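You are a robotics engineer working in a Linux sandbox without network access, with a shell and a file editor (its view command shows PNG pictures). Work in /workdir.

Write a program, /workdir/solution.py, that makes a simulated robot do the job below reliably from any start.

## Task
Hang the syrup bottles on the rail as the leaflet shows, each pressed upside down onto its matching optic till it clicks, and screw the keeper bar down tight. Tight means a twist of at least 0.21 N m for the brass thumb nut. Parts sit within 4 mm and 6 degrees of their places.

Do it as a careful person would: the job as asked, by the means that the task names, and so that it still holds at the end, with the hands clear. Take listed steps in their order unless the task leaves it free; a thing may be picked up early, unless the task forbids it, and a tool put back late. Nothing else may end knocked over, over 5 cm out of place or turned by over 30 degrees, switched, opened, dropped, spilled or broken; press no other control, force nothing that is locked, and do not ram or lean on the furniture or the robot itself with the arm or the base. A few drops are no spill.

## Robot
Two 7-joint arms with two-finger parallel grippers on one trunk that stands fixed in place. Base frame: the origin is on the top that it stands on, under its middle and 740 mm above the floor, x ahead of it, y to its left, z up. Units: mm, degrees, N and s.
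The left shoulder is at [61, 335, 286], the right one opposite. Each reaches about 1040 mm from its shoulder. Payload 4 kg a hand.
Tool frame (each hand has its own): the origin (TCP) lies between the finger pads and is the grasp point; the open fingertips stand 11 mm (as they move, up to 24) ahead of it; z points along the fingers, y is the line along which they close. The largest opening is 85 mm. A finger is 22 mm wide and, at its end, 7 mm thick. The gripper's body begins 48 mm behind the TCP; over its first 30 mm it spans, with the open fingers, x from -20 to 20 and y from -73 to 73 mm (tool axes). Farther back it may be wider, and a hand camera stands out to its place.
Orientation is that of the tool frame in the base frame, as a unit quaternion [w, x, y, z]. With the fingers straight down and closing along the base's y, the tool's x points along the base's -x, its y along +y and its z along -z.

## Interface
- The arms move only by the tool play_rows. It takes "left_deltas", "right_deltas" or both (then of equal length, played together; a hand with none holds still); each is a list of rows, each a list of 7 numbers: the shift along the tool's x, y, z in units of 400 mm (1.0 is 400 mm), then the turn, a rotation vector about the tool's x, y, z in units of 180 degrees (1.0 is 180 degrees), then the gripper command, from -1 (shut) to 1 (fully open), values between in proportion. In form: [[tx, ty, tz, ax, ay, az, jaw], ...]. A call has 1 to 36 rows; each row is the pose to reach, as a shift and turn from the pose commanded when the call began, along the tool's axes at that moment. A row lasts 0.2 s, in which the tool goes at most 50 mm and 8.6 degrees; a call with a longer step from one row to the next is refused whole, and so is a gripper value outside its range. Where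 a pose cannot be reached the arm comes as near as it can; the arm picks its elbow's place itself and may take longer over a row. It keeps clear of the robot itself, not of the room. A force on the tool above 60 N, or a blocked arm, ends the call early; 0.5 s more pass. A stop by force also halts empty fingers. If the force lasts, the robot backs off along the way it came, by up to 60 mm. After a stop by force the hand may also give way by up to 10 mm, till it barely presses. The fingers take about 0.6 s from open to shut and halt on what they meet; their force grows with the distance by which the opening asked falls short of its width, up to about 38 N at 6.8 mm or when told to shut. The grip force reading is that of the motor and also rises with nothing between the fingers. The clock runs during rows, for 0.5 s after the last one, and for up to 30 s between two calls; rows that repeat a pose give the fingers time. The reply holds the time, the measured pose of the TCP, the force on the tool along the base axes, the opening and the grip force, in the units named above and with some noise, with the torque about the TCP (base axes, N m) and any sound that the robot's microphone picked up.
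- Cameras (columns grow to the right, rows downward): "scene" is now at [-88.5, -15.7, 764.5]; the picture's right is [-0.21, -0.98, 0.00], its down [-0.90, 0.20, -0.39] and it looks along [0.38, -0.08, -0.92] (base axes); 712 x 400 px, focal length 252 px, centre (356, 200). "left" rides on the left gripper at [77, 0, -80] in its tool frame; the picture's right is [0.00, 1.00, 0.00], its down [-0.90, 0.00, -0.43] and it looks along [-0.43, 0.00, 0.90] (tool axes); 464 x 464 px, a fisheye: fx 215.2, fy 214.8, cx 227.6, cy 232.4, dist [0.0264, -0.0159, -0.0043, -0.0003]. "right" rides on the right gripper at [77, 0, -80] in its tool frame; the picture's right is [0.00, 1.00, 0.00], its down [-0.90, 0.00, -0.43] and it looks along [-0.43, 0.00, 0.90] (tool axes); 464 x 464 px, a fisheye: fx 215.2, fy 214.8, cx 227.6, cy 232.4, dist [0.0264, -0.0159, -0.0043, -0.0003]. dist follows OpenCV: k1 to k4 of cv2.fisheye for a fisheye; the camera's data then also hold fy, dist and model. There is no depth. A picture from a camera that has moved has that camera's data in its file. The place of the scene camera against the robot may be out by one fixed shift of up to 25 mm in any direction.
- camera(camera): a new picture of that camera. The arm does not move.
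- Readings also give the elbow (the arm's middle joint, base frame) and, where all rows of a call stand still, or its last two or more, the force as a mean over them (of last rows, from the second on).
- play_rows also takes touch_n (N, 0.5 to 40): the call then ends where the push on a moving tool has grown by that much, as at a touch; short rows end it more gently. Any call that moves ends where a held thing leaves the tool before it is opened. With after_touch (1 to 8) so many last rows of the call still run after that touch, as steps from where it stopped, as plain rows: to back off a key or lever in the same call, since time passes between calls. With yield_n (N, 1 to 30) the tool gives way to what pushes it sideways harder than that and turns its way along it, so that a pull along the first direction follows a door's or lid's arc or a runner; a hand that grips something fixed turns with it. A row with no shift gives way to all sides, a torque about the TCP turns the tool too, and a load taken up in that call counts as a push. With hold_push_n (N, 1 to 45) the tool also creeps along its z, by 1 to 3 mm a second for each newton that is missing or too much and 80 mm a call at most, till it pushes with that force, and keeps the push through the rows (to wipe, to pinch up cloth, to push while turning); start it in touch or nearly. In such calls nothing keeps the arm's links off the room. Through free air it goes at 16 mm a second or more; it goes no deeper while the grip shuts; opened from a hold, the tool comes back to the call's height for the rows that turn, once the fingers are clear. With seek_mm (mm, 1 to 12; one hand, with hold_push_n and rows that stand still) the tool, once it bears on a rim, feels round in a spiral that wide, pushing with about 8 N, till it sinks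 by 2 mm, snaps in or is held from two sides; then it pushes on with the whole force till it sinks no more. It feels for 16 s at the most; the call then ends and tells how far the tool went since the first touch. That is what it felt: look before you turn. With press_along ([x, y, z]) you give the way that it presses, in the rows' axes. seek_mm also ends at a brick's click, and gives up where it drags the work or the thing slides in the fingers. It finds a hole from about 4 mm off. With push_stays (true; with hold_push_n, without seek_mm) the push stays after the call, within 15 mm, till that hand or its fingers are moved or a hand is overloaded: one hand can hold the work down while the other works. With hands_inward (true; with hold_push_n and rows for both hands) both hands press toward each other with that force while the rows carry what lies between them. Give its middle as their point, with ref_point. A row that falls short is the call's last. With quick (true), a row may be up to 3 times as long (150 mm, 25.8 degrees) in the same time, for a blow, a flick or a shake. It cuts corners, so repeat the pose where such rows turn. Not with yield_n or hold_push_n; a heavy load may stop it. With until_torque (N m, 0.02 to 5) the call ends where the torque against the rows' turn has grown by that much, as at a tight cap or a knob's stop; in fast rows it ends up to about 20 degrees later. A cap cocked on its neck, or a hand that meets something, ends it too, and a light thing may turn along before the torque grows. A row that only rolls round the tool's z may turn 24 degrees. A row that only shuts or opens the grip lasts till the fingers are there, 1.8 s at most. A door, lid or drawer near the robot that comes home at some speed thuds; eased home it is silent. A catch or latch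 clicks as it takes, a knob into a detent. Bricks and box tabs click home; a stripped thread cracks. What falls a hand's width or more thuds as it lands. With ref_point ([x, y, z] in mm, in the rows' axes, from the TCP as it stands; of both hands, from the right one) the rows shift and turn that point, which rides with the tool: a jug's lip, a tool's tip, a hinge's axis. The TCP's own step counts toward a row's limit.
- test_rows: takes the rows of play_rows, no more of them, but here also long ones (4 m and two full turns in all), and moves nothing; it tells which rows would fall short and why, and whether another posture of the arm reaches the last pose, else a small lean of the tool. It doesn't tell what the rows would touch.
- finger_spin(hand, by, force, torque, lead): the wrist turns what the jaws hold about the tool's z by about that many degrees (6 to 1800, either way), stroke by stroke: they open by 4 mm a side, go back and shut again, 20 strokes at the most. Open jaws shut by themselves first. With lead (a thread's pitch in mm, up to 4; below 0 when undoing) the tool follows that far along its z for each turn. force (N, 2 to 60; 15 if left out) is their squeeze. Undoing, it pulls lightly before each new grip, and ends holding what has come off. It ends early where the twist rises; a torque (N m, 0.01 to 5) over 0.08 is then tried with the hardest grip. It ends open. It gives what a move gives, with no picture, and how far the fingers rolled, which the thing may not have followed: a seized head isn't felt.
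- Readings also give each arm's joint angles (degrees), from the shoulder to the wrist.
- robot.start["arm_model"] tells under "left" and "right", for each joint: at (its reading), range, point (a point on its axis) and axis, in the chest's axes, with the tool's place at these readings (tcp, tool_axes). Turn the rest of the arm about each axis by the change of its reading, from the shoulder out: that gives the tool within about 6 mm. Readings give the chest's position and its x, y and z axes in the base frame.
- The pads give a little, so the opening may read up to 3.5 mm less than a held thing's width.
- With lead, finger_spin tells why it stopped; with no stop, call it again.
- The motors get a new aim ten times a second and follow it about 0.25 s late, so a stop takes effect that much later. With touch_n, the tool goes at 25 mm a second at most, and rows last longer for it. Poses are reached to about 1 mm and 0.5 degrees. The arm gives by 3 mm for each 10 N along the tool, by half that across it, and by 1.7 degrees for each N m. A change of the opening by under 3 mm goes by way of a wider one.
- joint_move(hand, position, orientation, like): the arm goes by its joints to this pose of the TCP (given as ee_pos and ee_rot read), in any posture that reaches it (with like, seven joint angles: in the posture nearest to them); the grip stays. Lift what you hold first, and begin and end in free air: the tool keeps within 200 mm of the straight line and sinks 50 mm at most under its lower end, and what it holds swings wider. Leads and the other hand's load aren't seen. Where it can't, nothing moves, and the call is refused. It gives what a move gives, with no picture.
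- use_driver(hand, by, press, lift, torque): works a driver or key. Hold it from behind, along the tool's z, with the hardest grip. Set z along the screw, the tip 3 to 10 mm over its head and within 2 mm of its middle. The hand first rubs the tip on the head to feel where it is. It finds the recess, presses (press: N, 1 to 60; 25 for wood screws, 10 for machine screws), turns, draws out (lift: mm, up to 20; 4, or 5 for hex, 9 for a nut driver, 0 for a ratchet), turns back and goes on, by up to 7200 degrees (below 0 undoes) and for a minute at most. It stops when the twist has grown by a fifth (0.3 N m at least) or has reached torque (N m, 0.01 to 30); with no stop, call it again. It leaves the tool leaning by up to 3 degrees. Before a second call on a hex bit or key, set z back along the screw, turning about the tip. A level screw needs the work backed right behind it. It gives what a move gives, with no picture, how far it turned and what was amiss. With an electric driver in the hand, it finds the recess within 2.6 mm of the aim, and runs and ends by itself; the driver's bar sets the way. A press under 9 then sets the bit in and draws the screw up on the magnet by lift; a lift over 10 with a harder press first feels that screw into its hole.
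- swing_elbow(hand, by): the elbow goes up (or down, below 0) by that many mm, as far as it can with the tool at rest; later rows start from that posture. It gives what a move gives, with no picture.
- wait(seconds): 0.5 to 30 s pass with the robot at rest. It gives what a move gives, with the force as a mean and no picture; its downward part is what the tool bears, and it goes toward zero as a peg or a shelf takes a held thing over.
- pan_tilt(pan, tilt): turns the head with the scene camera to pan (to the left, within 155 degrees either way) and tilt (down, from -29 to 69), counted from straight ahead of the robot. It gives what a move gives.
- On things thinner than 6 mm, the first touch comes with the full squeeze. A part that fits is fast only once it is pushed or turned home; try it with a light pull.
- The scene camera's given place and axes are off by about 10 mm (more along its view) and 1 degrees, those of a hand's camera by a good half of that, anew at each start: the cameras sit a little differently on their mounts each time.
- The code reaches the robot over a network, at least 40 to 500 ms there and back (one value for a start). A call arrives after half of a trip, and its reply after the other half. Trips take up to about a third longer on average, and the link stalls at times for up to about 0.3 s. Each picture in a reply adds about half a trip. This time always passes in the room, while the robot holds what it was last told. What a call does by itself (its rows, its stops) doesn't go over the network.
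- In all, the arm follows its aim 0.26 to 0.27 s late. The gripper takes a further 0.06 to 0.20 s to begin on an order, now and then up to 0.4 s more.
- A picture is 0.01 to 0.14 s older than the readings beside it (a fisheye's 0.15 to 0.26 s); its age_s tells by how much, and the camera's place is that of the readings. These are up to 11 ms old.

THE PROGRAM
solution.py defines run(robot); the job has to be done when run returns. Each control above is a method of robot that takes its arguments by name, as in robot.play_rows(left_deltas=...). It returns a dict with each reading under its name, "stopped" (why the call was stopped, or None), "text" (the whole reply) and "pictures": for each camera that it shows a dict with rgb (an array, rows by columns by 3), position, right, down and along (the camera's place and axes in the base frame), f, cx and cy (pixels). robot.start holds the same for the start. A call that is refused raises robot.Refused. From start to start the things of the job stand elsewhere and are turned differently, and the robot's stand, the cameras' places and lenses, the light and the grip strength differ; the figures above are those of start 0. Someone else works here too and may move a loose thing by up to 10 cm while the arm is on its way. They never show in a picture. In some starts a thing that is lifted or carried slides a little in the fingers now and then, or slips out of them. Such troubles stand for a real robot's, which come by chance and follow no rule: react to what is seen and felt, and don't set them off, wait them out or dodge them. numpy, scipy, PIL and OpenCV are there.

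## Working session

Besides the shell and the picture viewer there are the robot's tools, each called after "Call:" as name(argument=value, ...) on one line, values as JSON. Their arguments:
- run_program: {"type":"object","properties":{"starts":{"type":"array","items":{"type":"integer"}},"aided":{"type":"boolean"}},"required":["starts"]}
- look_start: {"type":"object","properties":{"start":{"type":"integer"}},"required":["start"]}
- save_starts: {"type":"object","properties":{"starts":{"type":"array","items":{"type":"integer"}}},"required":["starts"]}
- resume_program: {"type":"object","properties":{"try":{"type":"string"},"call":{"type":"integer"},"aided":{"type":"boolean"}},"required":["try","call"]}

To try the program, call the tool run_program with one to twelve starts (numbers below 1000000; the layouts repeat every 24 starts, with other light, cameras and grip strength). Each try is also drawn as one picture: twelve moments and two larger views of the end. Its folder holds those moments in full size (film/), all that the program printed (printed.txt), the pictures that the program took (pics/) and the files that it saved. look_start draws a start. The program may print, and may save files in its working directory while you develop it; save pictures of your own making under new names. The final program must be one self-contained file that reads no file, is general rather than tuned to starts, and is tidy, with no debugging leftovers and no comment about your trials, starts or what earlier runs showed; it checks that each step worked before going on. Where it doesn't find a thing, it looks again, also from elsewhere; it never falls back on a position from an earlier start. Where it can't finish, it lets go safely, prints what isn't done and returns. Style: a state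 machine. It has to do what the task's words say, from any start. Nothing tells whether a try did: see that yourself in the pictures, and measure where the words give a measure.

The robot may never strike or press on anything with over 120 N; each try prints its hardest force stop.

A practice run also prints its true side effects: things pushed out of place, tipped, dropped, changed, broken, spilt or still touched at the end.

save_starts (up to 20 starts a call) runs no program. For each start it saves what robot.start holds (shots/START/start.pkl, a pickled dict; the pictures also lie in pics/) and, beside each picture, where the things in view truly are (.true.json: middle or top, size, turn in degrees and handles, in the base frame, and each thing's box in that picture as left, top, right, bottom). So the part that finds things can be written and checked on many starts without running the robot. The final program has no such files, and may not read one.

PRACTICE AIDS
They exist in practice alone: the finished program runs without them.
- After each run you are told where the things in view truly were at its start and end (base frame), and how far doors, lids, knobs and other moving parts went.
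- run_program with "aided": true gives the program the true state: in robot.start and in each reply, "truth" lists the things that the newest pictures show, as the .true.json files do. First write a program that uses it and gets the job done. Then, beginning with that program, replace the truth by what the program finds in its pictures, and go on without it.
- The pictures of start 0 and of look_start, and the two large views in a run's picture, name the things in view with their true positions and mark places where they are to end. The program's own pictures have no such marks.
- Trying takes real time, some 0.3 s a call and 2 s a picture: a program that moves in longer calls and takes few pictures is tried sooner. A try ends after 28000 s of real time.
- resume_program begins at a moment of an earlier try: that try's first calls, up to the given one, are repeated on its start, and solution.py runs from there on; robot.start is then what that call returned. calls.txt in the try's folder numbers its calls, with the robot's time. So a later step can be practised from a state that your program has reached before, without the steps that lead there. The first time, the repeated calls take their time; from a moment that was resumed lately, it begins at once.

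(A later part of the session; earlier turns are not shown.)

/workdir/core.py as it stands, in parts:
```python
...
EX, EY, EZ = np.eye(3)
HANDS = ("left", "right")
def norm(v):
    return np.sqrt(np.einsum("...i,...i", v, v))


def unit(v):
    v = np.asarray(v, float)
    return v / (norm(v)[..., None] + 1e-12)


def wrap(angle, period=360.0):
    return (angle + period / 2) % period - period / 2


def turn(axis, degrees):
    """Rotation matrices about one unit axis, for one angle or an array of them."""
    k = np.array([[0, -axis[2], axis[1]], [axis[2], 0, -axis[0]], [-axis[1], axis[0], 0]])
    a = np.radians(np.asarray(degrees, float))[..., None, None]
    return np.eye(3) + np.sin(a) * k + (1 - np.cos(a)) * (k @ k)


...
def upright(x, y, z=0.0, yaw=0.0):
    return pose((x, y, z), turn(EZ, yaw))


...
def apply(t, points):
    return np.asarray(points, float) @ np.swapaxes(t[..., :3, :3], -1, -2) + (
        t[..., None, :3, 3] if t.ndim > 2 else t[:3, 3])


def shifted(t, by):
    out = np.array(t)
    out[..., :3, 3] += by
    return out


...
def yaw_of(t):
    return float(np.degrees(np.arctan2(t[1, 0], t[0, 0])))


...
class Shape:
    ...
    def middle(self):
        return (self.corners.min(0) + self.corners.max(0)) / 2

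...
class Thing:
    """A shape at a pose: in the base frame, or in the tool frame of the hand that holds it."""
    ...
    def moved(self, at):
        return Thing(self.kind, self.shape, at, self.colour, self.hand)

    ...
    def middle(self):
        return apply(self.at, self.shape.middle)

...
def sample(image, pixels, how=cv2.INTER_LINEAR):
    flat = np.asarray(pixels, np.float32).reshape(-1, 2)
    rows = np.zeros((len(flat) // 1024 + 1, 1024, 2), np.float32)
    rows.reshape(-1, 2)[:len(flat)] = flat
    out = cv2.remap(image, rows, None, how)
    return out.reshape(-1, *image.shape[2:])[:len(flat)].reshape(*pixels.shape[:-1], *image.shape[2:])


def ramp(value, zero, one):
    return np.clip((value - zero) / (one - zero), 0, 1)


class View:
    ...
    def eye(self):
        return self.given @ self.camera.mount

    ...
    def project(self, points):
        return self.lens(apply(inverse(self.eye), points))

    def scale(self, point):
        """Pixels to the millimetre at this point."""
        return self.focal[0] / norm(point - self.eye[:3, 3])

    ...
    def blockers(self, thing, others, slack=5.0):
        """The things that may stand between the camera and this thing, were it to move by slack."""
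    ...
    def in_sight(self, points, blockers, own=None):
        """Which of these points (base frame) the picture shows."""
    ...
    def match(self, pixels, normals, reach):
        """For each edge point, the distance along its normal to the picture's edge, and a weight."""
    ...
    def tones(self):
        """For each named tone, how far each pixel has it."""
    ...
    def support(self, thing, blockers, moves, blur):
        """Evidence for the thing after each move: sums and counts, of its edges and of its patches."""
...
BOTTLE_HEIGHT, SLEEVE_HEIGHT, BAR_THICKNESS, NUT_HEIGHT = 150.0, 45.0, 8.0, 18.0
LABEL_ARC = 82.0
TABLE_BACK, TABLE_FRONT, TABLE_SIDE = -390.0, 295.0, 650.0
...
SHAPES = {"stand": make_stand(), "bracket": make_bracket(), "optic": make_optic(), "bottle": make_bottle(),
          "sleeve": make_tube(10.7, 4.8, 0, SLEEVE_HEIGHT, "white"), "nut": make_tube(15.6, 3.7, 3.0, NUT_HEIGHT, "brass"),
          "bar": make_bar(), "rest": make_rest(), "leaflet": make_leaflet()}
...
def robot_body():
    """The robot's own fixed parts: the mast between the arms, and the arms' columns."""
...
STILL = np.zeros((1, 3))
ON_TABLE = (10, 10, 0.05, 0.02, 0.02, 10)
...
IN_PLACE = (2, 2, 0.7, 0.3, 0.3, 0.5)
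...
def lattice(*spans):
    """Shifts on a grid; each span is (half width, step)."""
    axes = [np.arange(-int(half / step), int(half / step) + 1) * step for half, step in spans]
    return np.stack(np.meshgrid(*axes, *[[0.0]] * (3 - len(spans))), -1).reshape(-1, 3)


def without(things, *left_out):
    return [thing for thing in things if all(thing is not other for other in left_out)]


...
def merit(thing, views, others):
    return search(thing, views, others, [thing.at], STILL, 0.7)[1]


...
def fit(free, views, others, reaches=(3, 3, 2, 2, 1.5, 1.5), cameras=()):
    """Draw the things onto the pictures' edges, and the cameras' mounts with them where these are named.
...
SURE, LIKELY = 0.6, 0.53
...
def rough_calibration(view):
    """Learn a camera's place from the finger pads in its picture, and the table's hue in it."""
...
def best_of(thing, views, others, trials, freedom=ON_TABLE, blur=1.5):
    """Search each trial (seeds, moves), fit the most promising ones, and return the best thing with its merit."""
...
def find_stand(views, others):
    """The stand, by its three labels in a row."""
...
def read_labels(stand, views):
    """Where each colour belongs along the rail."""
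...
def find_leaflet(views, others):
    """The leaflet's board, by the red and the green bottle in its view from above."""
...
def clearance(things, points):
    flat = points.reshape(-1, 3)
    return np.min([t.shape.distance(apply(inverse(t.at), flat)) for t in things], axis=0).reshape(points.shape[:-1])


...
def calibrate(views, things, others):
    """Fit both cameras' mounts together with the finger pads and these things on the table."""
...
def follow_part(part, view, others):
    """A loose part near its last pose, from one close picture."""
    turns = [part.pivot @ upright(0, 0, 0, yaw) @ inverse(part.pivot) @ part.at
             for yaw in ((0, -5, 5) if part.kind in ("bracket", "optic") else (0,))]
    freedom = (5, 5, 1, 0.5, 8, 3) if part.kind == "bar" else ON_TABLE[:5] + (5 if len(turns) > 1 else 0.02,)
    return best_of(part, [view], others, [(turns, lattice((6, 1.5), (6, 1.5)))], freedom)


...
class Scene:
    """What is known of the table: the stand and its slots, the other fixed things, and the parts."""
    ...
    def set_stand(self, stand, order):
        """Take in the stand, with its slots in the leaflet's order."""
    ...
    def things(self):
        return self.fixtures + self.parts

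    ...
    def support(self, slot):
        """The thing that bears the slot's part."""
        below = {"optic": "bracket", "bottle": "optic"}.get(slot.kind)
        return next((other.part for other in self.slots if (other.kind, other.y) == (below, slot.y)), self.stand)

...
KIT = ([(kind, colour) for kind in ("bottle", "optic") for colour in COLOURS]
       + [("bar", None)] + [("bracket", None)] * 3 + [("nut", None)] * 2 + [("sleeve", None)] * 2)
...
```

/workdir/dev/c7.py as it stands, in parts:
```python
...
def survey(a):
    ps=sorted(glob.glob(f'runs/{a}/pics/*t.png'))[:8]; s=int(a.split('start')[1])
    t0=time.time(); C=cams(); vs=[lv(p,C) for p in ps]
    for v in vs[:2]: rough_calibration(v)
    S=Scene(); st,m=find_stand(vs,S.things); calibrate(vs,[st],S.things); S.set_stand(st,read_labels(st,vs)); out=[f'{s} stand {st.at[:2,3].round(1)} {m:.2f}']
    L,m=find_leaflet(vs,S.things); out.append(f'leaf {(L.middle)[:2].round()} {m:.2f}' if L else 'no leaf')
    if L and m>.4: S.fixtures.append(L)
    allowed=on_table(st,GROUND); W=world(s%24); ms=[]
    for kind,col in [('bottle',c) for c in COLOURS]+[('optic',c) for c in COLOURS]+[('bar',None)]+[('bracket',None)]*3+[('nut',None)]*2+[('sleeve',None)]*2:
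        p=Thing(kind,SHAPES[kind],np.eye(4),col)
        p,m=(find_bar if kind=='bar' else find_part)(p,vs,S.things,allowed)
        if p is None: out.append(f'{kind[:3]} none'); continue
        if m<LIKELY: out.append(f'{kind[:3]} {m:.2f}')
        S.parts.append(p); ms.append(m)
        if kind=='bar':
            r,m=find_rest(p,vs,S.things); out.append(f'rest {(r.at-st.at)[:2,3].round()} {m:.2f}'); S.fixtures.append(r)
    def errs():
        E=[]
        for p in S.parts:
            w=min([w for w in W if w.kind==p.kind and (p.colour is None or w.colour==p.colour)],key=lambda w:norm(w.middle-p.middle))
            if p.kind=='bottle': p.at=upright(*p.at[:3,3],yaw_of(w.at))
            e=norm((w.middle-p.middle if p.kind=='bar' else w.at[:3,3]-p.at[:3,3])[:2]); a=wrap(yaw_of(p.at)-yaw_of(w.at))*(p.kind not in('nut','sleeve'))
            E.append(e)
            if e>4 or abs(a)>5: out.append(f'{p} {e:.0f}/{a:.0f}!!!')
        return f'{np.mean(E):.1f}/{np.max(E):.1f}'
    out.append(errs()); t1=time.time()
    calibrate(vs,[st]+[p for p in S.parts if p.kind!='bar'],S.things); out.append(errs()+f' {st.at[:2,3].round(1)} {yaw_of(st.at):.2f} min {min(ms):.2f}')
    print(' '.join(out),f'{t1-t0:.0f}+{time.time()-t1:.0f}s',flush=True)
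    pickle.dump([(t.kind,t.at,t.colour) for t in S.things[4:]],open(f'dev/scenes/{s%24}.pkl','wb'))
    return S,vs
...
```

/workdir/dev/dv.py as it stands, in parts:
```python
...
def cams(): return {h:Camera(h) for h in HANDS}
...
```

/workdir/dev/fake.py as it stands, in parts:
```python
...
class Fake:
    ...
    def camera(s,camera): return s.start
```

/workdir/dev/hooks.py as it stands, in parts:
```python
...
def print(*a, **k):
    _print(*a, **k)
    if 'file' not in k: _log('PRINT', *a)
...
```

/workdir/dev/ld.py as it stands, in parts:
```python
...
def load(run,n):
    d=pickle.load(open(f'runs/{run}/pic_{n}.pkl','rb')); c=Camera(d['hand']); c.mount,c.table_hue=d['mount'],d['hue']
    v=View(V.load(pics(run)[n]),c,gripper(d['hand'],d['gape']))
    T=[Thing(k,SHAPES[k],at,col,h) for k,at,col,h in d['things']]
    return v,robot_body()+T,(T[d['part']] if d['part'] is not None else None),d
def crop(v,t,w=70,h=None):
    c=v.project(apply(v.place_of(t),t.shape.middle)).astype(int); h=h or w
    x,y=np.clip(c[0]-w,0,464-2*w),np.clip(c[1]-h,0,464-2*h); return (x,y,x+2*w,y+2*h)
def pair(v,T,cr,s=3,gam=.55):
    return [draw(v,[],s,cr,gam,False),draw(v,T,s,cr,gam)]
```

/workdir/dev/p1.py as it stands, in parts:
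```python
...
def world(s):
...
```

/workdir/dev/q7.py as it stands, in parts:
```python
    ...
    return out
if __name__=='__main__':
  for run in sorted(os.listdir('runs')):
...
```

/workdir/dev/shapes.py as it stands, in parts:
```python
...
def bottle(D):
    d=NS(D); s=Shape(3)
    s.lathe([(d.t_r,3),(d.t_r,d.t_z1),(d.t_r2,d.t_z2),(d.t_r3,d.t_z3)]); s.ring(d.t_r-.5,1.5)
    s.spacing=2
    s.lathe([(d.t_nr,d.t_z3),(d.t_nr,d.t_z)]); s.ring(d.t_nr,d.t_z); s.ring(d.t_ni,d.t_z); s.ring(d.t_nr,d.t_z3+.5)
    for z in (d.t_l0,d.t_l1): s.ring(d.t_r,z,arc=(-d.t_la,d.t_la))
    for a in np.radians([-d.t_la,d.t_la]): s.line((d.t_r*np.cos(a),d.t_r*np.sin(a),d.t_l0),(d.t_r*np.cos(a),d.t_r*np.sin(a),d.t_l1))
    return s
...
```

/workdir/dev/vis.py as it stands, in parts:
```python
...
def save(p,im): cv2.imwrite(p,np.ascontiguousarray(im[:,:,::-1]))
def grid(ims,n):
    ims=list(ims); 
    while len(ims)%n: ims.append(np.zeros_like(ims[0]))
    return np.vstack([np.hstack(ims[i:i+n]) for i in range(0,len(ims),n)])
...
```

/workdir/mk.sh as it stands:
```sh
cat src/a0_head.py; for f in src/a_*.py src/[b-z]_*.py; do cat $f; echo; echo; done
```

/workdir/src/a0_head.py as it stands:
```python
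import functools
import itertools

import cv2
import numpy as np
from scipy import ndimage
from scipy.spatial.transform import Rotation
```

```bash
cd /workdir && export OMP_NUM_THREADS=1 OPENBLAS_NUM_THREADS=1 && cat > dev/r2.py <<'E'
from dev.dv import *
from dev.p1 import world
import sys,os
def label_turn(bottle, views, others):
    angles = np.arange(0, 360, 2)
    normals = turn(EZ, angles) @ EX
    heights = np.arange(30, 73, 6)
    points = apply(bottle.at, (24.4 * normals[:, None] + heights[:, None] * EZ).reshape(-1, 3))
    outward = np.repeat(normals @ bottle.at[:3, :3].T, len(heights), 0)
    evidence = np.zeros(len(angles))
    for view in views:
        toward = unit(view.eye[:3, 3] - points)
        facing = np.sum(toward * outward, 1)
        weight = ramp(facing / norm(np.cross(toward, bottle.at[:3, 2])), 0.3, 0.7) * facing * view.scale(points) ** 2
        weight *= view.in_sight(points, view.blockers(bottle, others))
        paper = 1 - 2 * sample(view.tones[bottle.colour], view.project(points))
        evidence += (weight * paper).reshape(len(angles), -1).mean(1)
    fits = (np.abs(wrap(angles[:, None] - angles)) <= LABEL_ARC) @ evidence
    rival = fits[np.abs(wrap(angles - angles[fits.argmax()])) >= 10].max()
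    return float(wrap(angles[fits.argmax()])), float(fits.max() - rival)
def survey(a):
    f=f'dev/scenes/full_{a}.pkl'
    ps=sorted(glob.glob(f'runs/{a}/pics/*t.png'))[:8]; s=int(a.split('start')[1]); C=cams(); vs=[lv(p,C) for p in ps]
    if os.path.exists(f):
        T,M=pickle.load(open(f,'rb'))
        for h in C: C[h].mount,C[h].table_hue=M[h]
        return vs,robot_body()+[Thing(k,SHAPES[k],at,c) for k,at,c in T],s
    for v in vs[:2]: rough_calibration(v)
    S=Scene(); st,m=find_stand(vs,S.things); calibrate(vs,[st],S.things); S.set_stand(st,read_labels(st,vs))
    L,m=find_leaflet(vs,S.things)
    if L and m>.4: S.fixtures.append(L)
    for kind,col in KIT:
        p,m=(find_bar if kind=='bar' else find_part)(Thing(kind,SHAPES[kind],np.eye(4),col),vs,S.things,S.free_ground)
        if m>LIKELY: S.parts.append(p)
    calibrate(vs,[st]+[p for p in S.parts if p.kind!='bar'],S.things)
    pickle.dump(([(t.kind,t.at,t.colour) for t in S.things[4:]],{h:(c.mount,c.table_hue) for h,c in C.items()}),open(f,'wb'))
    return vs,S.things,s
if __name__=='__main__':
  for a in sys.argv[1:]:
    vs,T,s=survey(a); W=world(s%24); out=[]
    for b in [t for t in T if t.kind=='bottle']:
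        w=[w for w in W if w.kind=='bottle' and w.colour==b.colour][0]
        y,m=label_turn(b,vs,T); out.append(f'{b.colour} {wrap(yaw_of(b.at)+y-yaw_of(w.at)):.0f} ({m:.3f})')
    print(a,*out,flush=True)
E
(python -m dev.r2 $(ls runs | grep -E "^010" | head -6) & python -m dev.r2 $(ls runs | grep -E "^010" | tail -6) ; wait)
```

```text
010_start48 green -53 (0.025) yellow -2 (0.673) red -7 (0.017)
010_start54 green -8 (0.096) yellow -1 (0.783) red 2 (0.771)
010_start55 green -0 (1.034) yellow -89 (0.351) red 1 (1.688)
010_start49 green -4 (0.234) yellow -2 (0.884) red -0 (0.483)
010_start56 green -12 (0.066) yellow 2 (0.836) red 5 (0.375)
010_start50 green -33 (0.146) yellow 1 (1.328) red 4 (0.986)
010_start57 green 114 (0.211) yellow -3 (0.539) red 2 (1.114)
010_start51 green -18 (0.033) yellow 0 (1.008) red -4 (0.181)
010_start52 green 6 (0.182) yellow 0 (0.830) red -1 (1.218)
010_start58 green -3 (0.614) yellow -2 (0.769) red 2 (1.661)
010_start59 green -1 (0.313) yellow -1 (1.153) red 3 (1.019)
010_start53 green -3 (0.384) yellow 1 (0.753) red 3 (0.118)
```

```bash
cd /workdir && export OMP_NUM_THREADS=1 OPENBLAS_NUM_THREADS=1 && cat > dev/r3.py <<'E'
from dev.r2 import *
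for a in sys.argv[1:]:
    vs,T,s=survey(a); W=world(s%24); out=[]
    for b in [t for t in T if t.kind=='bottle']:
        w=[w for w in W if w.kind=='bottle' and w.colour==b.colour][0]
        b.at=upright(*b.at[:3,3],yaw_of(w.at))
        angles = np.arange(0, 360, 2); normals = turn(EZ, angles) @ EX; heights = np.arange(30, 73, 6)
        points = apply(b.at, (24.4 * normals[:, None] + heights[:, None] * EZ).reshape(-1, 3)); outward = np.repeat(normals @ b.at[:3, :3].T, len(heights), 0); A=np.repeat(wrap(angles),len(heights))
        for h in HANDS:
            L,G=[],[]
            for view in vs:
                if view.hand!=h: continue
                toward = unit(view.eye[:3, 3] - points); facing = np.sum(toward * outward, 1)
                ok=(facing / norm(np.cross(toward, b.at[:3, 2]))>.7)&(facing>.3)&view.in_sight(points, view.blockers(b, T))&(view.scale(points)>.4)
                H=np.column_stack([sample(x,view.project(points)) for x in view.hues])
                L+=list(H[ok&(abs(A)<70)]); G+=list(H[ok&(abs(A)>95)])
            f=lambda X: '--' if len(X)<20 else '%5.2f,%5.2f'%tuple(np.median(X,0))
            if len(L)+len(G)>40: out.append(f'{b.colour[0]}{h[0]} L {f(L)} G {f(G)} |')
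    print(a[-2:],*out)
E
python -m dev.r3 $(ls runs | grep -E "^010")
```

```text
48 gl L  0.05,-0.10 G -0.15,-0.29 | gr L  0.04,-0.11 G -- | yl L -- G  0.18,-0.47 | yr L  0.09,-0.11 G  0.23,-0.68 | rl L  0.06,-0.08 G -- |
49 gl L  0.07,-0.13 G -0.17,-0.38 | gr L  0.05,-0.11 G -- | yl L -- G  0.23,-0.59 | yr L  0.07,-0.12 G  0.21,-0.69 | rl L  0.13,-0.13 G -- |
50 gl L -- G -0.15,-0.41 | gr L  0.13,-0.15 G -0.04,-0.38 | yl L -- G  0.26,-0.71 | yr L -- G  0.30,-0.76 | rl L  0.14,-0.12 G  0.54,-0.17 |
51 gl L  0.09,-0.16 G -- | yl L  0.12,-0.19 G  0.28,-0.80 | yr L -- G  0.26,-0.75 | rl L  0.14,-0.16 G -- |
52 gl L  0.06,-0.12 G -- | yl L  0.09,-0.16 G  0.21,-0.62 | rl L  0.10,-0.11 G  0.65,-0.12 |
53 gl L  0.06,-0.17 G -- | gr L  0.12,-0.16 G -0.15,-0.44 | yl L  0.09,-0.17 G  0.22,-0.74 | yr L -- G  0.27,-0.62 | rl L -- G  0.49,-0.18 |
54 gl L  0.08,-0.11 G -0.13,-0.34 | gr L -- G -0.16,-0.38 | yl L  0.12,-0.15 G  0.22,-0.50 | yr L -- G  0.28,-0.73 | rl L  0.14,-0.12 G  0.47,-0.14 | rr L -- G  0.92,-0.10 |
55 gl L  0.04,-0.12 G -0.24,-0.37 | gr L  0.03,-0.11 G -0.21,-0.31 | yl L -- G  0.19,-0.64 | yr L  0.06,-0.13 G  0.15,-0.39 | rl L  0.08,-0.11 G  0.52,-0.13 |
56 gl L  0.13,-0.17 G -0.13,-0.43 | gr L  0.10,-0.16 G -- | yl L -- G  0.30,-0.63 | yr L -- G  0.30,-0.86 | rl L  0.19,-0.16 G  0.66,-0.20 |
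57 gl L  0.19,-0.27 G  0.00,-0.43 | gr L -- G -0.06,-0.37 | yl L  0.20,-0.24 G  0.32,-0.64 | yr L -- G  0.26,-0.89 | rl L  0.24,-0.19 G  0.61,-0.25 |
58 gl L  0.08,-0.16 G -- | gr L  0.07,-0.12 G -0.23,-0.41 | yl L  0.12,-0.18 G  0.27,-0.72 | yr L -- G  0.24,-0.69 | rl L  0.13,-0.13 G  0.52,-0.16 |
59 gl L  0.10,-0.16 G -0.13,-0.38 | gr L  0.12,-0.15 G -- | yl L -- G  0.28,-0.73 | yr L  0.13,-0.15 G  0.29,-0.72 | rl L -- G  0.54,-0.17 |
```

```bash
cd /workdir && export OMP_NUM_THREADS=1 OPENBLAS_NUM_THREADS=1 && cat > dev/r4.py <<'E'
from dev.r2 import *
TINTS={"green":(-0.23,-0.25),"yellow":(0.14,-0.55),"red":(0.42,-0.03)}
def label_turn(bottle, views, others, mode):
    angles = np.arange(0, 360, 2)
    normals = turn(EZ, angles) @ EX
    heights = np.r_[30:73:6, 87, 91]
    points = apply(bottle.at, (24.4 * normals[:, None] + heights[:, None] * EZ).reshape(-1, 3))
    outward = np.repeat(normals @ bottle.at[:3, :3].T, len(heights), 0)
    tint = np.array(TINTS[bottle.colour])
    evidence = np.zeros(len(angles))
    for view in views:
        toward = unit(view.eye[:3, 3] - points)
        facing = np.sum(toward * outward, 1)
        weight = ramp(facing / norm(np.cross(toward, bottle.at[:3, 2])), 0.3, 0.7) * facing * view.scale(points) ** 2
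        weight = (weight * view.in_sight(points, view.blockers(bottle, others))).reshape(len(angles), -1)
        depth = (sample(np.dstack(view.hues), view.project(points)) @ tint / (tint @ tint)).reshape(len(angles), -1)
        if mode==0:
            glass = np.sum(depth[:, -2:] * weight[:, -2:]) / (weight[:, -2:].sum() + 1e-9)
            paper = np.clip(2*(glass - depth) - 1, -1, 1) * (weight[:, -2:].sum()>0)
        else:
            h=view.camera.table_hue
            ref = np.array([-.45*h-.02, .5*h+.0]) @ tint / (tint @ tint)
            paper = np.clip(1-2.2*(depth - ref), -1, 1)
        evidence += (weight * paper)[:, :-2].mean(1)
    fits = (np.abs(wrap(angles[:, None] - angles)) <= LABEL_ARC) @ evidence
    rival = fits[np.abs(wrap(angles - angles[fits.argmax()])) >= 10].max()
    return float(wrap(angles[fits.argmax()])), float(fits.max() - rival)
if __name__=='__main__':
  for a in sys.argv[1:]:
    vs,T,s=survey(a); W=world(s%24); out=[]
    for b in [t for t in T if t.kind=='bottle']:
        w=[w for w in W if w.kind=='bottle' and w.colour==b.colour][0]
        out.append(b.colour)
        for mode in (0,1):
            y,m=label_turn(b,vs,T,mode); out.append(f'{wrap(yaw_of(b.at)+y-yaw_of(w.at)):4.0f} ({m:.2f})')
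    print(a[-2:],*out,'%.2f %.2f'%(vs[0].camera.table_hue,vs[1].camera.table_hue),flush=True)
E
python -m dev.r4 $(ls runs | grep -E "^010")
```

```text
48 green  -73 (0.01)    1 (0.67) yellow   -8 (0.46)    2 (0.66) red  -47 (0.00)    1 (0.47) -0.13 -0.17
49 green  -14 (0.10)   -2 (0.61) yellow   -6 (0.40)    2 (0.68) red  -54 (0.02)    6 (0.45) -0.15 -0.17
50 green  -33 (0.09)   -1 (0.55) yellow   -5 (0.82)    1 (0.80) red   -4 (0.67)    6 (0.65) -0.24 -0.29
51 green   -2 (0.40)   -2 (0.41) yellow   -4 (0.62)    2 (0.81) red  -34 (0.04)   -0 (0.37) -0.26 -0.25
52 green   10 (0.15)    0 (0.13) yellow  -12 (0.43)    4 (0.49) red  -67 (0.07)    5 (0.93) -0.15 -0.37
53 green   -5 (0.28)    1 (0.54) yellow   -5 (0.45)   -1 (0.51) red  109 (0.06)    3 (0.23) -0.22 -0.28
54 green   -2 (0.18)   -4 (0.54) yellow   -3 (0.25)   -1 (0.54) red -124 (0.14)    6 (0.45) -0.15 -0.21
55 green   -4 (0.30)   -0 (0.81) yellow  -59 (0.02)    5 (0.55) red   -5 (1.07)    5 (0.87) -0.12 -0.12
56 green   -8 (0.07)   -0 (0.47) yellow  -10 (0.42)    4 (0.67) red   -9 (0.36)    7 (0.19) -0.33 -0.28
57 green -150 (0.07)   -0 (0.58) yellow    5 (0.26)   -3 (0.46) red  -86 (0.10)    4 (0.68) -0.41 -0.27
58 green   -7 (0.44)    1 (0.79) yellow   -6 (0.42)   -2 (0.47) red   -6 (0.90)    6 (0.96) -0.23 -0.21
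59 green   -3 (0.21)   -1 (0.51) yellow   -5 (0.87)    1 (0.83) red   -9 (0.62)    7 (0.52) -0.26 -0.25
```

```bash
cd /workdir && export OMP_NUM_THREADS=1 OPENBLAS_NUM_THREADS=1 && cat > dev/r5.py <<'E'
from dev.r4 import *
from dev.ld import *
for run,n in [('014_start50',n) for n in (223,231,239,296,300,304,363,367,371,372,373,374,375,376,377,378)]:
    if not os.path.exists(f'runs/{run}/pic_{n}.pkl'): continue
    v,T,p,d=load(run,n)
    if p.hand: continue
    t=[t for t in d['truth'] if t['name'].startswith(p.colour+' syrup')][0]; ty=t['yaw']+90
    O=without(T,p); p,m=follow_part(p,v,O)
    y,c=label_turn(p,[v],O,1); p.at=p.at@upright(0,0,0,y); e0=wrap(yaw_of(p.at)-ty)
    fit({p:ON_TABLE},[v],O); e1=wrap(yaw_of(p.at)-ty)
    way=v.eye[:3,3]-p.middle
    print(n,p,f'{m:.2f} coarse {e0:.1f} ({c:.2f}) fine {e1:.1f} {merit(p,[v],O):.2f}',p.at[:2,3]-t['centre'][:2],'az',wrap(np.degrees(np.arctan2(way[1],way[0]))-ty).round(),'el',np.degrees(np.arcsin(unit(way)[2])).round())
E
python -m dev.r5
```

```text
Traceback (most recent call last):
  File "/workdir/dev/r5.py", line 9, in <module>
    y,c=label_turn(p,[v],O,1); p.at=p.at@upright(0,0,0,y); e0=wrap(yaw_of(p.at)-ty)
        ~~~~~~~~~~^^^^^^^^^^^
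TypeError: label_turn() takes 3 positional arguments but 4 were given
```

```bash
cd /workdir && export OMP_NUM_THREADS=1 OPENBLAS_NUM_THREADS=1 && sed -i '1,2c from dev.ld import *\nfrom dev.r4 import label_turn' dev/r5.py && python -m dev.r5
```

```text
223 red bottle 0.72 coarse 5.4 (1.02) fine 2.0 0.72 [1. 0.] az -81.0 el 44.0
231 red bottle 0.74 coarse -2.6 (1.31) fine 0.7 0.74 [-1. -2.] az 58.0 el 41.0
239 red bottle 0.60 coarse 139.4 (0.00) fine 144.0 0.61 [-2. -1.] az 3.0 el 71.0
296 yellow bottle 0.73 coarse 2.5 (1.26) fine 1.5 0.73 [1. 0.] az -81.0 el 44.0
300 yellow bottle 0.72 coarse -3.5 (1.12) fine -1.5 0.72 [ 2. -1.] az 79.0 el 44.0
304 yellow bottle 0.62 coarse 0.5 (0.00) fine 0.6 0.62 [ 1. -1.] az 4.0 el 72.0
363 green bottle 0.58 coarse -3.7 (1.01) fine -1.7 0.62 [ 1. -0.] az 112.0 el 44.0
367 green bottle 0.61 coarse -25.7 (0.00) fine -25.4 0.63 [ 0. -0.] az -8.0 el 44.0
375 green bottle 0.54 coarse -43.7 (0.04) fine -33.5 0.53 [-6.  1.] az 24.0 el 69.0
```

```bash
cd /workdir && export OMP_NUM_THREADS=1 OPENBLAS_NUM_THREADS=1 && ./lgn 014_start50 bottle 300 | head -50; python -m dev.q5 x 014*:239 014*:250 014*:261 014*:271 014*:274 014*:286 014*:304 014*:375
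```

```text
approach #231 t=587 cpu=55 red bottle right None [14.4 15.3] z [0. 0. -10.]
 #239 pic right ([258.0, 168.0, 75.0], -88.0, 180)
 follow_part red bottle 0.60 change [-1.4 0.5 0. -0. -0. -0. ]
 #241 {'touch_n': 5} pos [253.1 165.7 148.8] F [0.3 -0.4 0.2] w 48.6
set_down #244 t=632 cpu=56
 #246 {'touch_n': 3} pos [159.1 119.9 149. ] F [0.4 -1.2 -2.2] w 26.8 | 7 (right hand): TOUCH |
settle #248 t=640 cpu=56
 #250 pic right ([161.0, 124.0, 75.0], -31.0, 180)
 follow_part red bottle 0.64 change [2.2 3.4 0. -0. -0. 0. ]
approach #250 t=642 cpu=62 red bottle left red bottle [11.4 15.3] z [-7.6 -6.4 1.4]
 #261 pic left ([161.0, 124.0, 75.0], -31.0, 180)
 follow_part red bottle 0.64 change [-0. 1.9 -0. 0. 0. -0. ]
 #263 {'touch_n': 5} pos [164.7 126.8 66.6] F [0. 0.3 0.4] w 72.8
 refused joint_move it found no way there; nothing moved
 #271 pic left ([199.0, -329.0, 220.0], 92.0, 0)
 sight: move [4.7 0.3 -45.3] [-0.3 -1.4 -1.5] seat off [6.7 -0.3 -0.2 0.2 -1.9 -0.1] in hand [-0.8 0.6 -0.4 0. -0.1 0.3] home [207.6 -325.4 183.7]
 #274 pic left ([203.0, -328.0, 207.0], 92.0, 2)
 sight: move [1. -0.5 -31.7] [-0.2 0. -0. ] seat off [7.1 -0.5 -0.2 0.2 -2. -0.4] in hand [-0.8 0.7 -0.6 -0. -0.3 0.3] home [208. -325.5 183.7]
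 #281 {'touch_n': 4} pos [207.9 -325.1 184.2] F [-1.4 -1.2 -0.9] w 49.1 | 9 (left hand): TOUCH | heard: snap
 #282 {'hold_push_n': 35} pos [213.4 -325.9 180.5] F [4.6 6. 32.3] w 49.3
 #286 pic left ([207.0, -329.0, 175.0], 93.0, 4)
 seated off [8.6 -1.8 1.9 -0.2 -1.5 -1.5]
read_label #286 t=728 cpu=69
 #296 pic right ([333.0, -39.0, 75.0], -88.0, 180)
 follow_part yellow bottle 0.73 change [0.3 -0.6 0. 0. -0. 0. ]
 #300 pic right ([333.0, -39.0, 75.0], -88.0, 180)
 follow_part yellow bottle 0.72 change [1.2 -0.7 0. -0. -0. -0. ]
approach #300 t=772 cpu=79 yellow bottle right None [16.5 17.3] z [0. 0. -10.]
 #304 pic right ([333.0, -39.0, 75.0], -88.0, 180)
 follow_part yellow bottle 0.62 change [-1.2 0.1 0. 0. 0. 0. ]
 #306 {'touch_n': 5} pos [333.6 -40.2 149.8] F [1.3 0.7 -0.2] w 48.3
set_down #310 t=801 cpu=80
 #312 {'touch_n': 3} pos [159.2 119.6 150.4] F [-0.8 0.5 -3.2] w 27.0 | 7 (right hand): TOUCH |
settle #314 t=809 cpu=80
 #316 pic right ([158.0, 119.0, 75.0], -31.0, 180)
 follow_part yellow bottle 0.65 change [-0.8 0.2 -0. -0. 0. 0. ]
approach #316 t=810 cpu=87 yellow bottle left yellow bottle [13.5 17.3] z [-7.6 -6.4 1.4]
 #327 pic left ([158.0, 119.0, 75.0], -31.0, 180)
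 follow_part yellow bottle 0.60 change [0.3 2.1 -0. 0. 0. 0. ]
 #329 {'touch_n': 5} pos [161.8 121.3 63.4] F [0.1 -1.1 0.8] w 72.6
 refused joint_move it found no way there; nothing moved
 #338 pic left ([199.0, -241.0, 217.0], 92.0, 0)
 sight: move [6. 0. -42.1] [-0.3 -1.9 -1.8] seat off [8.1 0. -0.5 0.1 -2.3 -0.1] in hand [2.3 0.7 -0.5 0. 0. 0.3] home [208.6 -237.5 187. ]
 #341 pic left ([205.0, -242.0, 207.0], 92.0, 3)
 sight: move [0.2 1.8 -31.5] [0.1 0.3 0.1] seat off [8.4 0. -0.4 0.2 -2.1 -0.1] in hand [2.3 0.7 -0.4 -0. 0.3 0.3] home [209.1 -237.2 187.2]
 #348 {'touch_n': 4} pos [209.6 -236.8 187. ] F [-1.9 -1.2 -3.2] w 49.3 | 9 (left hand): TOUCH | heard: snap
 #349 {'hold_push_n': 35} pos [214.1 -237.2 183.2] F [5.3 3.3 30.5] w 49.5
 #353 pic left ([207.0, -241.0, 175.0], 92.0, 4)
 seated off [10.5 0.3 0.8 0.4 -2.5 0.1]
read_label #353 t=899 cpu=95
```

View /workdir/v/a.png

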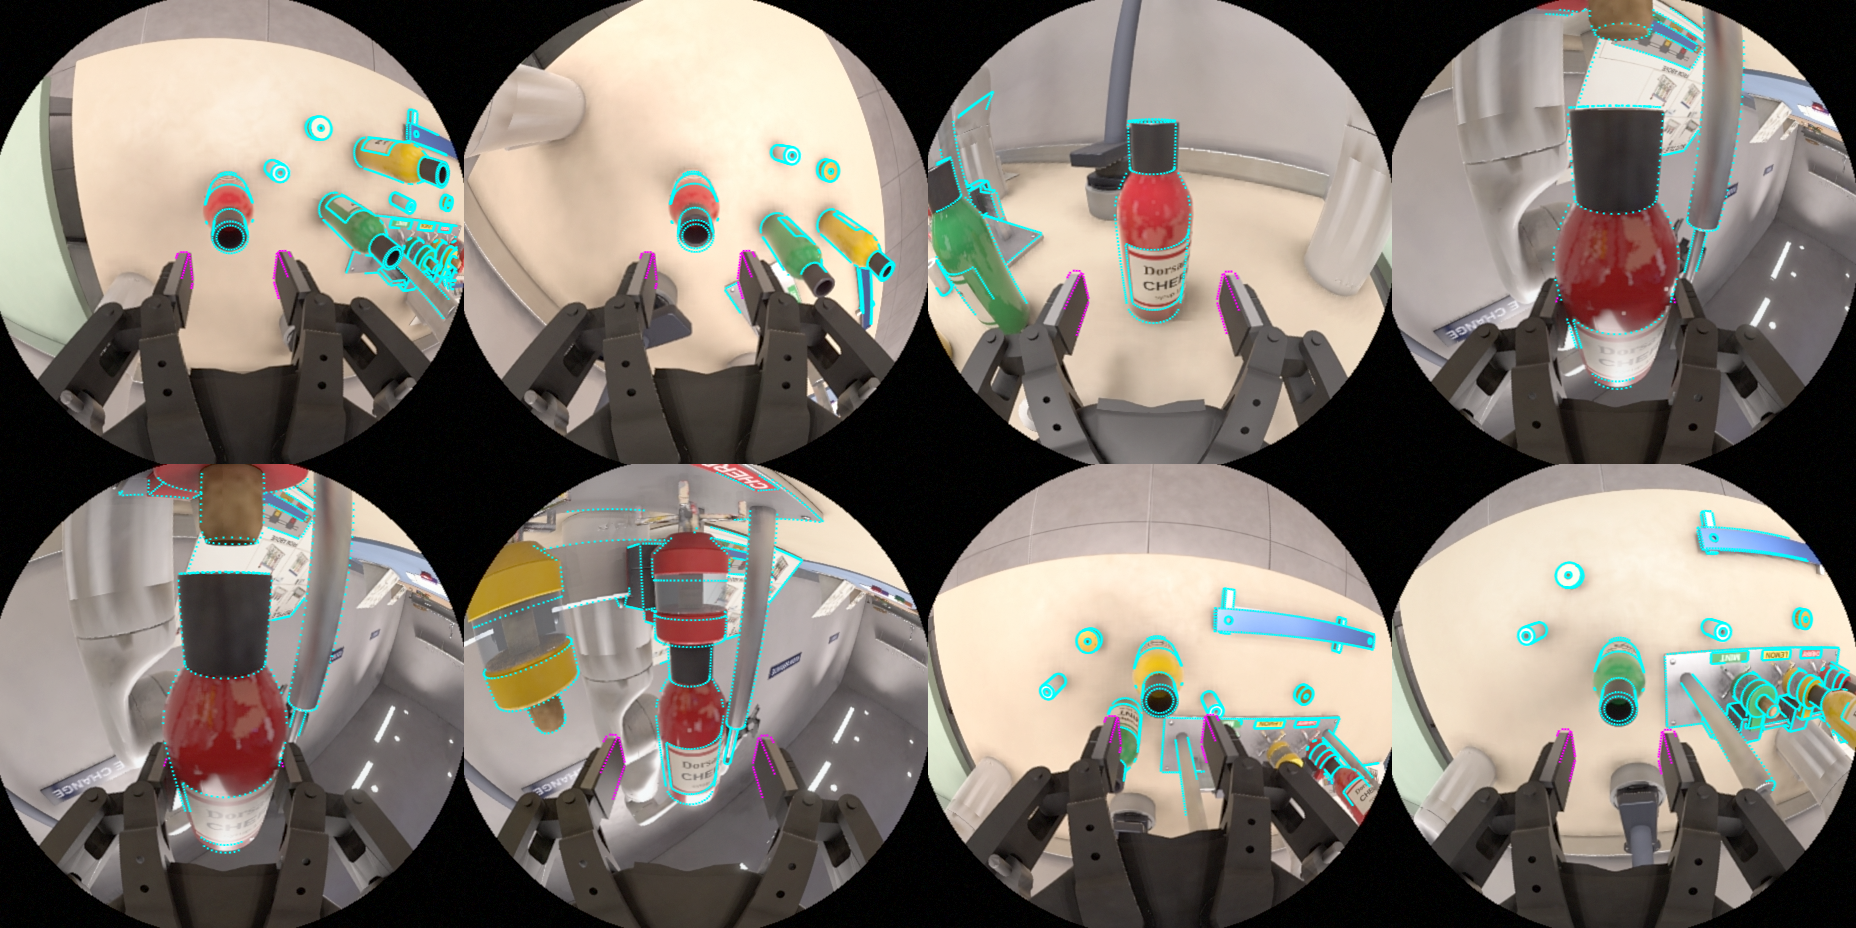

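```bash
cd /workdir && export OMP_NUM_THREADS=1 OPENBLAS_NUM_THREADS=1 && sed -i 's/^LABEL_ARC = 82.0/LABEL_ARC = 80.5/' src/d_parts.py && sh mk.sh > core.py && cat > dev/r6.py <<'E'
from dev.ld import *
import sys,collections
rng=np.random.default_rng(0)
R=collections.defaultdict(list)
for run in sys.argv[1:]:
    st=None;seen=0
    for l in open(f'runs/{run}/log.txt'):
        if not l.startswith(' '): st=l.split()[0]
        m=re.match(r'\s+#(\d+) pic',l)
        if not m or st not in('approach','settle','inspect'): continue
        seen+=1
        if seen>22: break
        try: v,T,p,d=load(run,int(m[1]))
        except Exception as e: continue
        if p is None: continue
        O=without(T,p)
        if st=='inspect':
            f,me=best_of(p,[v],O,[([p.at],lattice((3,1.5),(3,1.5)))],IN_PLACE); R['seat',p.kind].append(me)
            continue
        f,me=follow_part(p,v,O); R['there',p.kind].append(me)
        for dist in (14,30,70):
            a=rng.uniform(0,6.28); q=p.moved(shifted(p.at,dist*np.array([np.cos(a),np.sin(a),0])))
            if clearance(O,q.middle[None])[0]<20: continue
            g,mg=follow_part(q,v,O)
            if norm(g.middle-f.middle)>2: R[f'off{dist}',p.kind].append(mg)
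for k in sorted(R,key=lambda k:k[::-1]): print(k,len(R[k]),np.sort(R[k])[:8] if k[0] in('there','seat') else np.sort(R[k])[::-1][:8], '%.2f'%np.median(R[k]))
E
time python -m dev.r6 $(ls runs | grep -E "^0(1[2-9]|20)")
```

```text
('off14', 'bar') 1 [0.25] 0.25
('off30', 'bar') 2 [0.33 0.31] 0.32
('off70', 'bar') 5 [0.14 0.11 0.1  0.07 0.05] 0.10
('seat', 'bar') 5 [0.75 0.76 0.77 0.82 0.83] 0.77
('there', 'bar') 8 [0.7  0.72 0.76 0.81 0.81 0.81 0.82 0.82] 0.81
('off14', 'bottle') 8 [0.56 0.54 0.5  0.44 0.42 0.41 0.36 0.32] 0.43
('off30', 'bottle') 9 [0.39 0.37 0.25 0.22 0.2  0.2  0.17 0.17] 0.20
('off70', 'bottle') 9 [0.2  0.18 0.16 0.12 0.08 0.07 0.04 0.04] 0.08
('seat', 'bottle') 3 [0.48 0.65 0.66] 0.65
('there', 'bottle') 9 [0.55 0.55 0.6  0.6  0.61 0.62 0.64 0.64] 0.61
('off14', 'bracket') 4 [0.58 0.45 0.32 0.23] 0.39
('off30', 'bracket') 4 [0.47 0.29 0.23 0.19] 0.26
('off70', 'bracket') 5 [0.31 0.19 0.16 0.03 0.03] 0.16
('seat', 'bracket') 3 [0.64 0.87 0.87] 0.87
('there', 'bracket') 5 [0.72 0.74 0.76 0.78 0.82] 0.76
('off14', 'nut') 8 [0.55 0.52 0.43 0.41 0.39 0.38 0.38 0.27] 0.40
('off30', 'nut') 8 [0.22 0.17 0.17 0.15 0.15 0.13 0.09 0.09] 0.15
('off70', 'nut') 5 [0.26 0.09 0.05 0.03 0.03] 0.05
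('seat', 'nut') 6 [0.19 0.2  0.66 0.68 0.68 0.7 ] 0.67
('there', 'nut') 8 [0.68 0.7  0.77 0.78 0.79 0.82 0.83 0.83] 0.79
('off14', 'optic') 4 [0.49 0.43 0.39 0.31] 0.41
('off30', 'optic') 4 [0.29 0.19 0.16 0.15] 0.18
('off70', 'optic') 4 [0.07 0.06 0.05 0.01] 0.05
('seat', 'optic') 3 [0.73 0.74 0.76] 0.74
('there', 'optic') 4 [0.59 0.79 0.81 0.82] 0.80
('off14', 'sleeve') 40 [0.38 0.31 0.31 0.3  0.29 0.29 0.29 0.28] 0.21
('off30', 'sleeve') 38 [0.39 0.35 0.3  0.29 0.29 0.29 0.26 0.22] 0.15
('off70', 'sleeve') 33 [0.45 0.25 0.25 0.21 0.18 0.14 0.13 0.11] 0.03
('seat', 'sleeve') 18 [0.37 0.38 0.42 0.43 0.47 0.49 0.51 0.59] 0.64
('there', 'sleeve') 42 [0.4  0.41 0.42 0.42 0.43 0.43 0.43 0.43] 0.44
real	0m39.214s
user	0m36.759s
sys	0m1.529s
```

```bash
cd /workdir && export OMP_NUM_THREADS=1 OPENBLAS_NUM_THREADS=1 && grep -B1 "follow_part sleeve" runs/020_start5*/log.txt runs/019*/log.txt | grep -v "^--" | paste - - | awk '{print $1,$2,$(NF-9),$(NF-8),$(NF-7)}' | head -40; grep -m3 -B1 "follow_part sleeve 0.4" runs/020_start59/log.txt | cut -c1-100
```

```text
runs/020_start53/log.txt- #42 0.63 change [
runs/020_start53/log.txt- #71 0.79 change [
runs/020_start54/log.txt- #37 sleeve 0.63 change
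runs/020_start54/log.txt- #64 sleeve 0.68 change
runs/020_start55/log.txt- #41 sleeve 0.73 change
runs/020_start55/log.txt- #70 sleeve 0.51 change
runs/020_start56/log.txt- #42 0.69 change [
runs/020_start56/log.txt- #74 sleeve 0.64 change
runs/020_start58/log.txt- #38 0.81 change [
runs/020_start58/log.txt- #70 sleeve 0.73 change
runs/020_start59/log.txt- #38 sleeve 0.43 change
runs/020_start59/log.txt- #46 0.43 change [
runs/020_start59/log.txt- #54 0.43 change [
runs/020_start59/log.txt- #62 0.44 change [
runs/020_start59/log.txt- #70 0.42 change [
runs/020_start59/log.txt- #78 sleeve 0.43 change
runs/020_start59/log.txt- #86 0.44 change [
runs/020_start59/log.txt- #94 0.44 change [
runs/020_start59/log.txt- #102 0.43 change [
runs/020_start59/log.txt- #110 0.43 change [
runs/020_start59/log.txt- #118 sleeve 0.45 change
runs/020_start59/log.txt- #126 0.44 change [
runs/020_start59/log.txt- #134 0.43 change [
runs/020_start59/log.txt- #142 0.44 change [
runs/020_start59/log.txt- #150 sleeve 0.44 change
runs/020_start59/log.txt- #158 0.42 change [
runs/020_start59/log.txt- #166 sleeve 0.44 change
runs/020_start59/log.txt- #174 sleeve 0.43 change
runs/020_start59/log.txt- #182 0.41 change [
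runs/020_start59/log.txt- #190 0.40 change [
runs/020_start59/log.txt- #204 0.44 change [
runs/020_start59/log.txt- #212 0.43 change [
runs/020_start59/log.txt- #220 0.45 change [
runs/020_start59/log.txt- #228 0.42 change [
runs/020_start59/log.txt- #242 0.41 change [
runs/020_start59/log.txt- #256 0.44 change [
runs/020_start59/log.txt- #264 sleeve 0.42 change
runs/020_start59/log.txt- #278 0.40 change [
runs/020_start59/log.txt- #292 sleeve 0.44 change
runs/020_start59/log.txt- #300 0.44 change [
   #38 pic right ([146.0, 164.0, 23.0], -144.0, 0, [0.0, 45.0])
   follow_part sleeve 0.43 change [-1.2  1.5  0.  -0.  -0.   0. ]
--
   #46 pic right ([146.0, 164.0, 23.0], -144.0, 0, [0.0, 45.0])
   follow_part sleeve 0.43 change [ 0.6  0.5  0.  -0.   0.   0. ]
--
   #54 pic right ([146.0, 164.0, 23.0], -144.0, 0, [0.0, 45.0])
   follow_part sleeve 0.43 change [ 0.4  0.   0.  -0.   0.   0. ]
```

```bash
cd /workdir && export OMP_NUM_THREADS=1 OPENBLAS_NUM_THREADS=1 && cat > dev/r7.py <<'E'
from dev.ld import *
import sys
ims=[]
for a in sys.argv[1:]:
    r,n=a.split(':'); v,T,p,d=load(glob.glob(f'runs/{r}')[0][5:],int(n))
    if not p.hand:
        f,m=follow_part(p,v,without(T,p)); p.at=f.at
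        s,c=v.support(p,v.blockers(p,T),STILL,0.7); print(a,m,(s/c).ravel(),c.ravel())
    x0,y0,x1,y1=cr=crop(v,p,40)
    ims+=pair(v,T,cr,4,1.)+[V.up(np.uint8(np.dstack([v.tones[k][y0:y1,x0:x1] for k in('white','bore','grey')])*255),4)]
V.save('v/a.png',V.grid(ims,6))
E
python -m dev.r7 020*59:38 020*55:70 020*53:42 020*58:38
```

```text
020*59:38 0.43259101049137505 [0.54 0.32] [148.  12.]
020*55:70 0.5119357692085297 [0.51 0.58] [148.  12.]
020*53:42 0.6281950375329145 [0.45 0.99] [148.  12.]
020*58:38 0.8130848100793506 [0.76 1.  ] [148.  12.]
```

View /workdir/v/a.png

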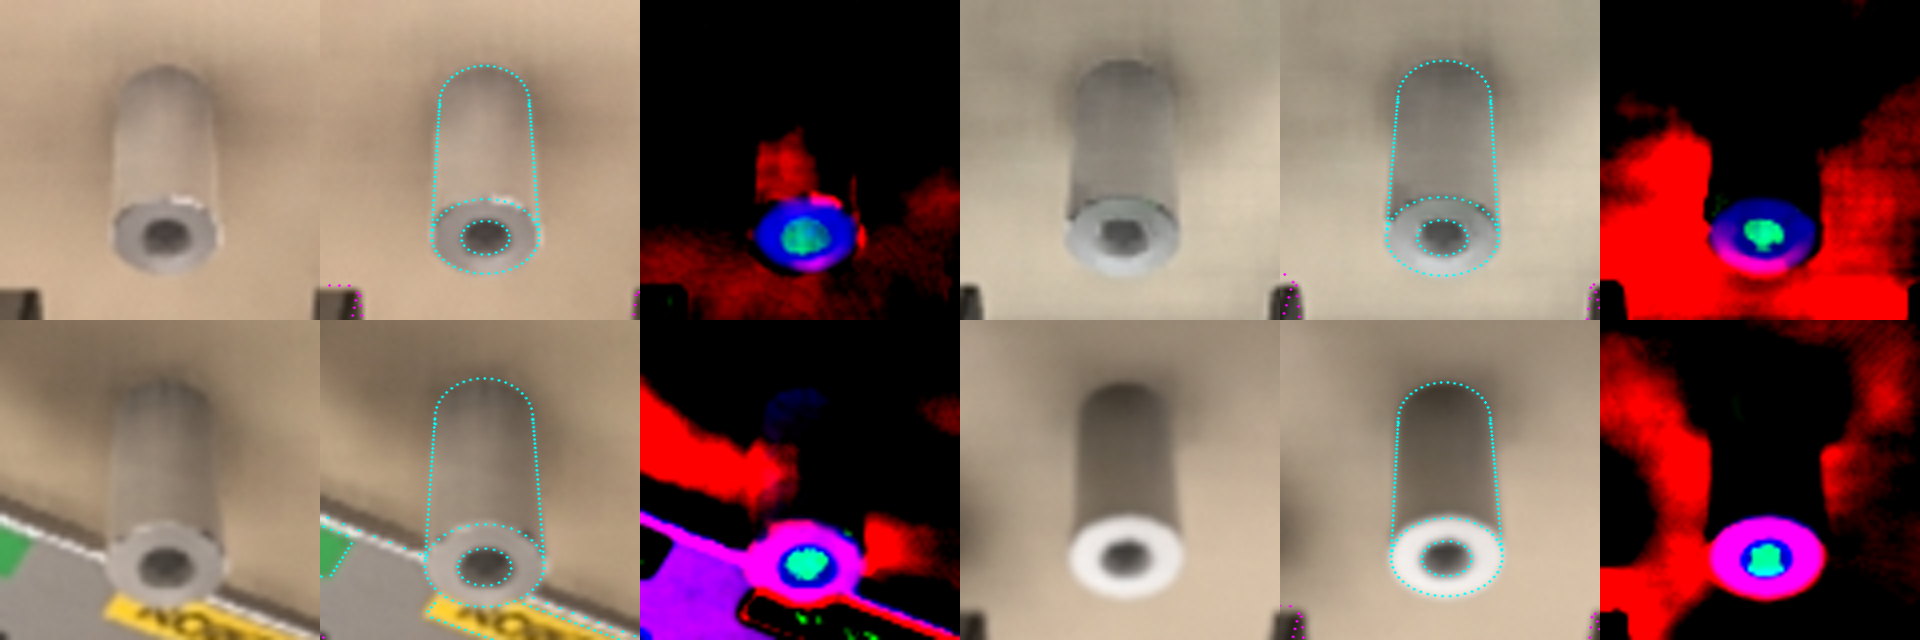

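```bash
cd /workdir && for r in 018_start52 020_start53 020_start55 020_start58; do ./lgn $r nut 330 | grep -v "^approach\|follow_part" | head -17 | grep -v " pic "; echo; done | cut -c1-330
```

```text
 #132 {'touch_n': 5} pos [447.5 -231.6 25.5] F [-0.9 0.5 -0.2] w 52.5
 sight: move [-0.8 1.5 -35.6] [0.6 -0.1 -0.6] seat off [-1.2 -0.7 -0.2 0.2 0.1 0.2] in hand [0.8 0.4 -0.1 -0.2 0. 0.4] home [200. -393.9 287. ]
 sight: move [0.5 -0.1 -21.9] [-0. 0.1 -0. ] seat off [-1.4 -0.9 -0.1 0.2 0.1 0.1] in hand [0.5 0.5 0.2 -0.2 0. 0.4] home [200.3 -394. 287.8]
 #146 {'touch_n': 4} pos [200.2 -393.9 294.9] F [-0.7 0.1 1.2] w 30.3 | 5 (right hand): TOUCH |
 #149 {'hold_push_n': 6} pos [200.2 -393.9 294.9] F [-1. 0.5 5.9] w 30.3
screw #151 t=308 cpu=51 wall=45:32
 #152 spin right_ee_pos: [200.1, -394.8, 291.6] / right_gripper_width: 46.9 / fingers rolled: 930.0 / strokes: 6 {'stopped': None, 'time': 377.2, 'fingers rolled': 930.0, 'strokes': 6}
 #155 spin right_ee_pos: [200.5, -394.9, 287.9] / right_gripper_width: 46.9 / fingers rolled: 720.0 / strokes: 5 {'stopped': None, 'time': 440.4, 'fingers rolled': 720.0, 'strokes': 5}
 #158 spin right_ee_pos: [200.5, -394.8, 285.9] / right_gripper_width: 45.5 / fingers rolled: 528.0 / strokes: 5 / stopped: the twist at the wrist rose to the torque asked for {'stopped': 'the twist at the wrist rose to the torque asked for', 'time': 498.8, 'fingers rolled': 528.0, 'strokes': 5}


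 #130 {'touch_n': 5} pos [104.1 104.9 25.7] F [0.6 0.9 0.3] w 52.2
 sight: move [-1.3 -1.9 -36.8] [0.6 -0.4 -0. ] seat off [-0. -0.5 -0.4 0.3 0.1 0.1] in hand [-1.3 0. -0.5 -0.2 0.3 0.1] home [199.9 -396.8 286.6]
 sight: move [0. 0.5 -21. ] [0.1 -0. -0.1] seat off [-1.1 -0.5 0. 0.2 -0.1 0.1] in hand [-1.7 0.4 -0.4 -0.2 0.3 0. ] home [200.2 -395.8 287.5]
 #147 {'touch_n': 4} pos [200.2 -395.1 294.8] F [0.4 1.3 1.2] w 30.4 | 4 (right hand): TOUCH |
 #150 {'hold_push_n': 6} pos [200.2 -395.1 294.8] F [-1.1 -0.7 5.9] w 30.4
screw #152 t=343 cpu=51 wall=46:17
 #153 spin right_ee_pos: [200.4, -394.8, 291.2] / right_gripper_width: 46.5 / fingers rolled: 930.0 / strokes: 6 {'stopped': None, 'time': 414.0, 'fingers rolled': 930.0, 'strokes': 6}
 #156 spin right_ee_pos: [200.0, -395.5, 287.6] / right_gripper_width: 45.9 / fingers rolled: 720.0 / strokes: 5 {'stopped': None, 'time': 477.7, 'fingers rolled': 720.0, 'strokes': 5}
 #159 spin right_ee_pos: [200.2, -395.1, 285.3] / right_gripper_width: 45.9 / fingers rolled: 501.0 / strokes: 5 / stopped: the twist at the wrist rose to the torque asked for {'stopped': 'the twist at the wrist rose to the torque asked for', 'time': 536.0, 'fingers rolled': 501.0, 'strokes': 5}
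```

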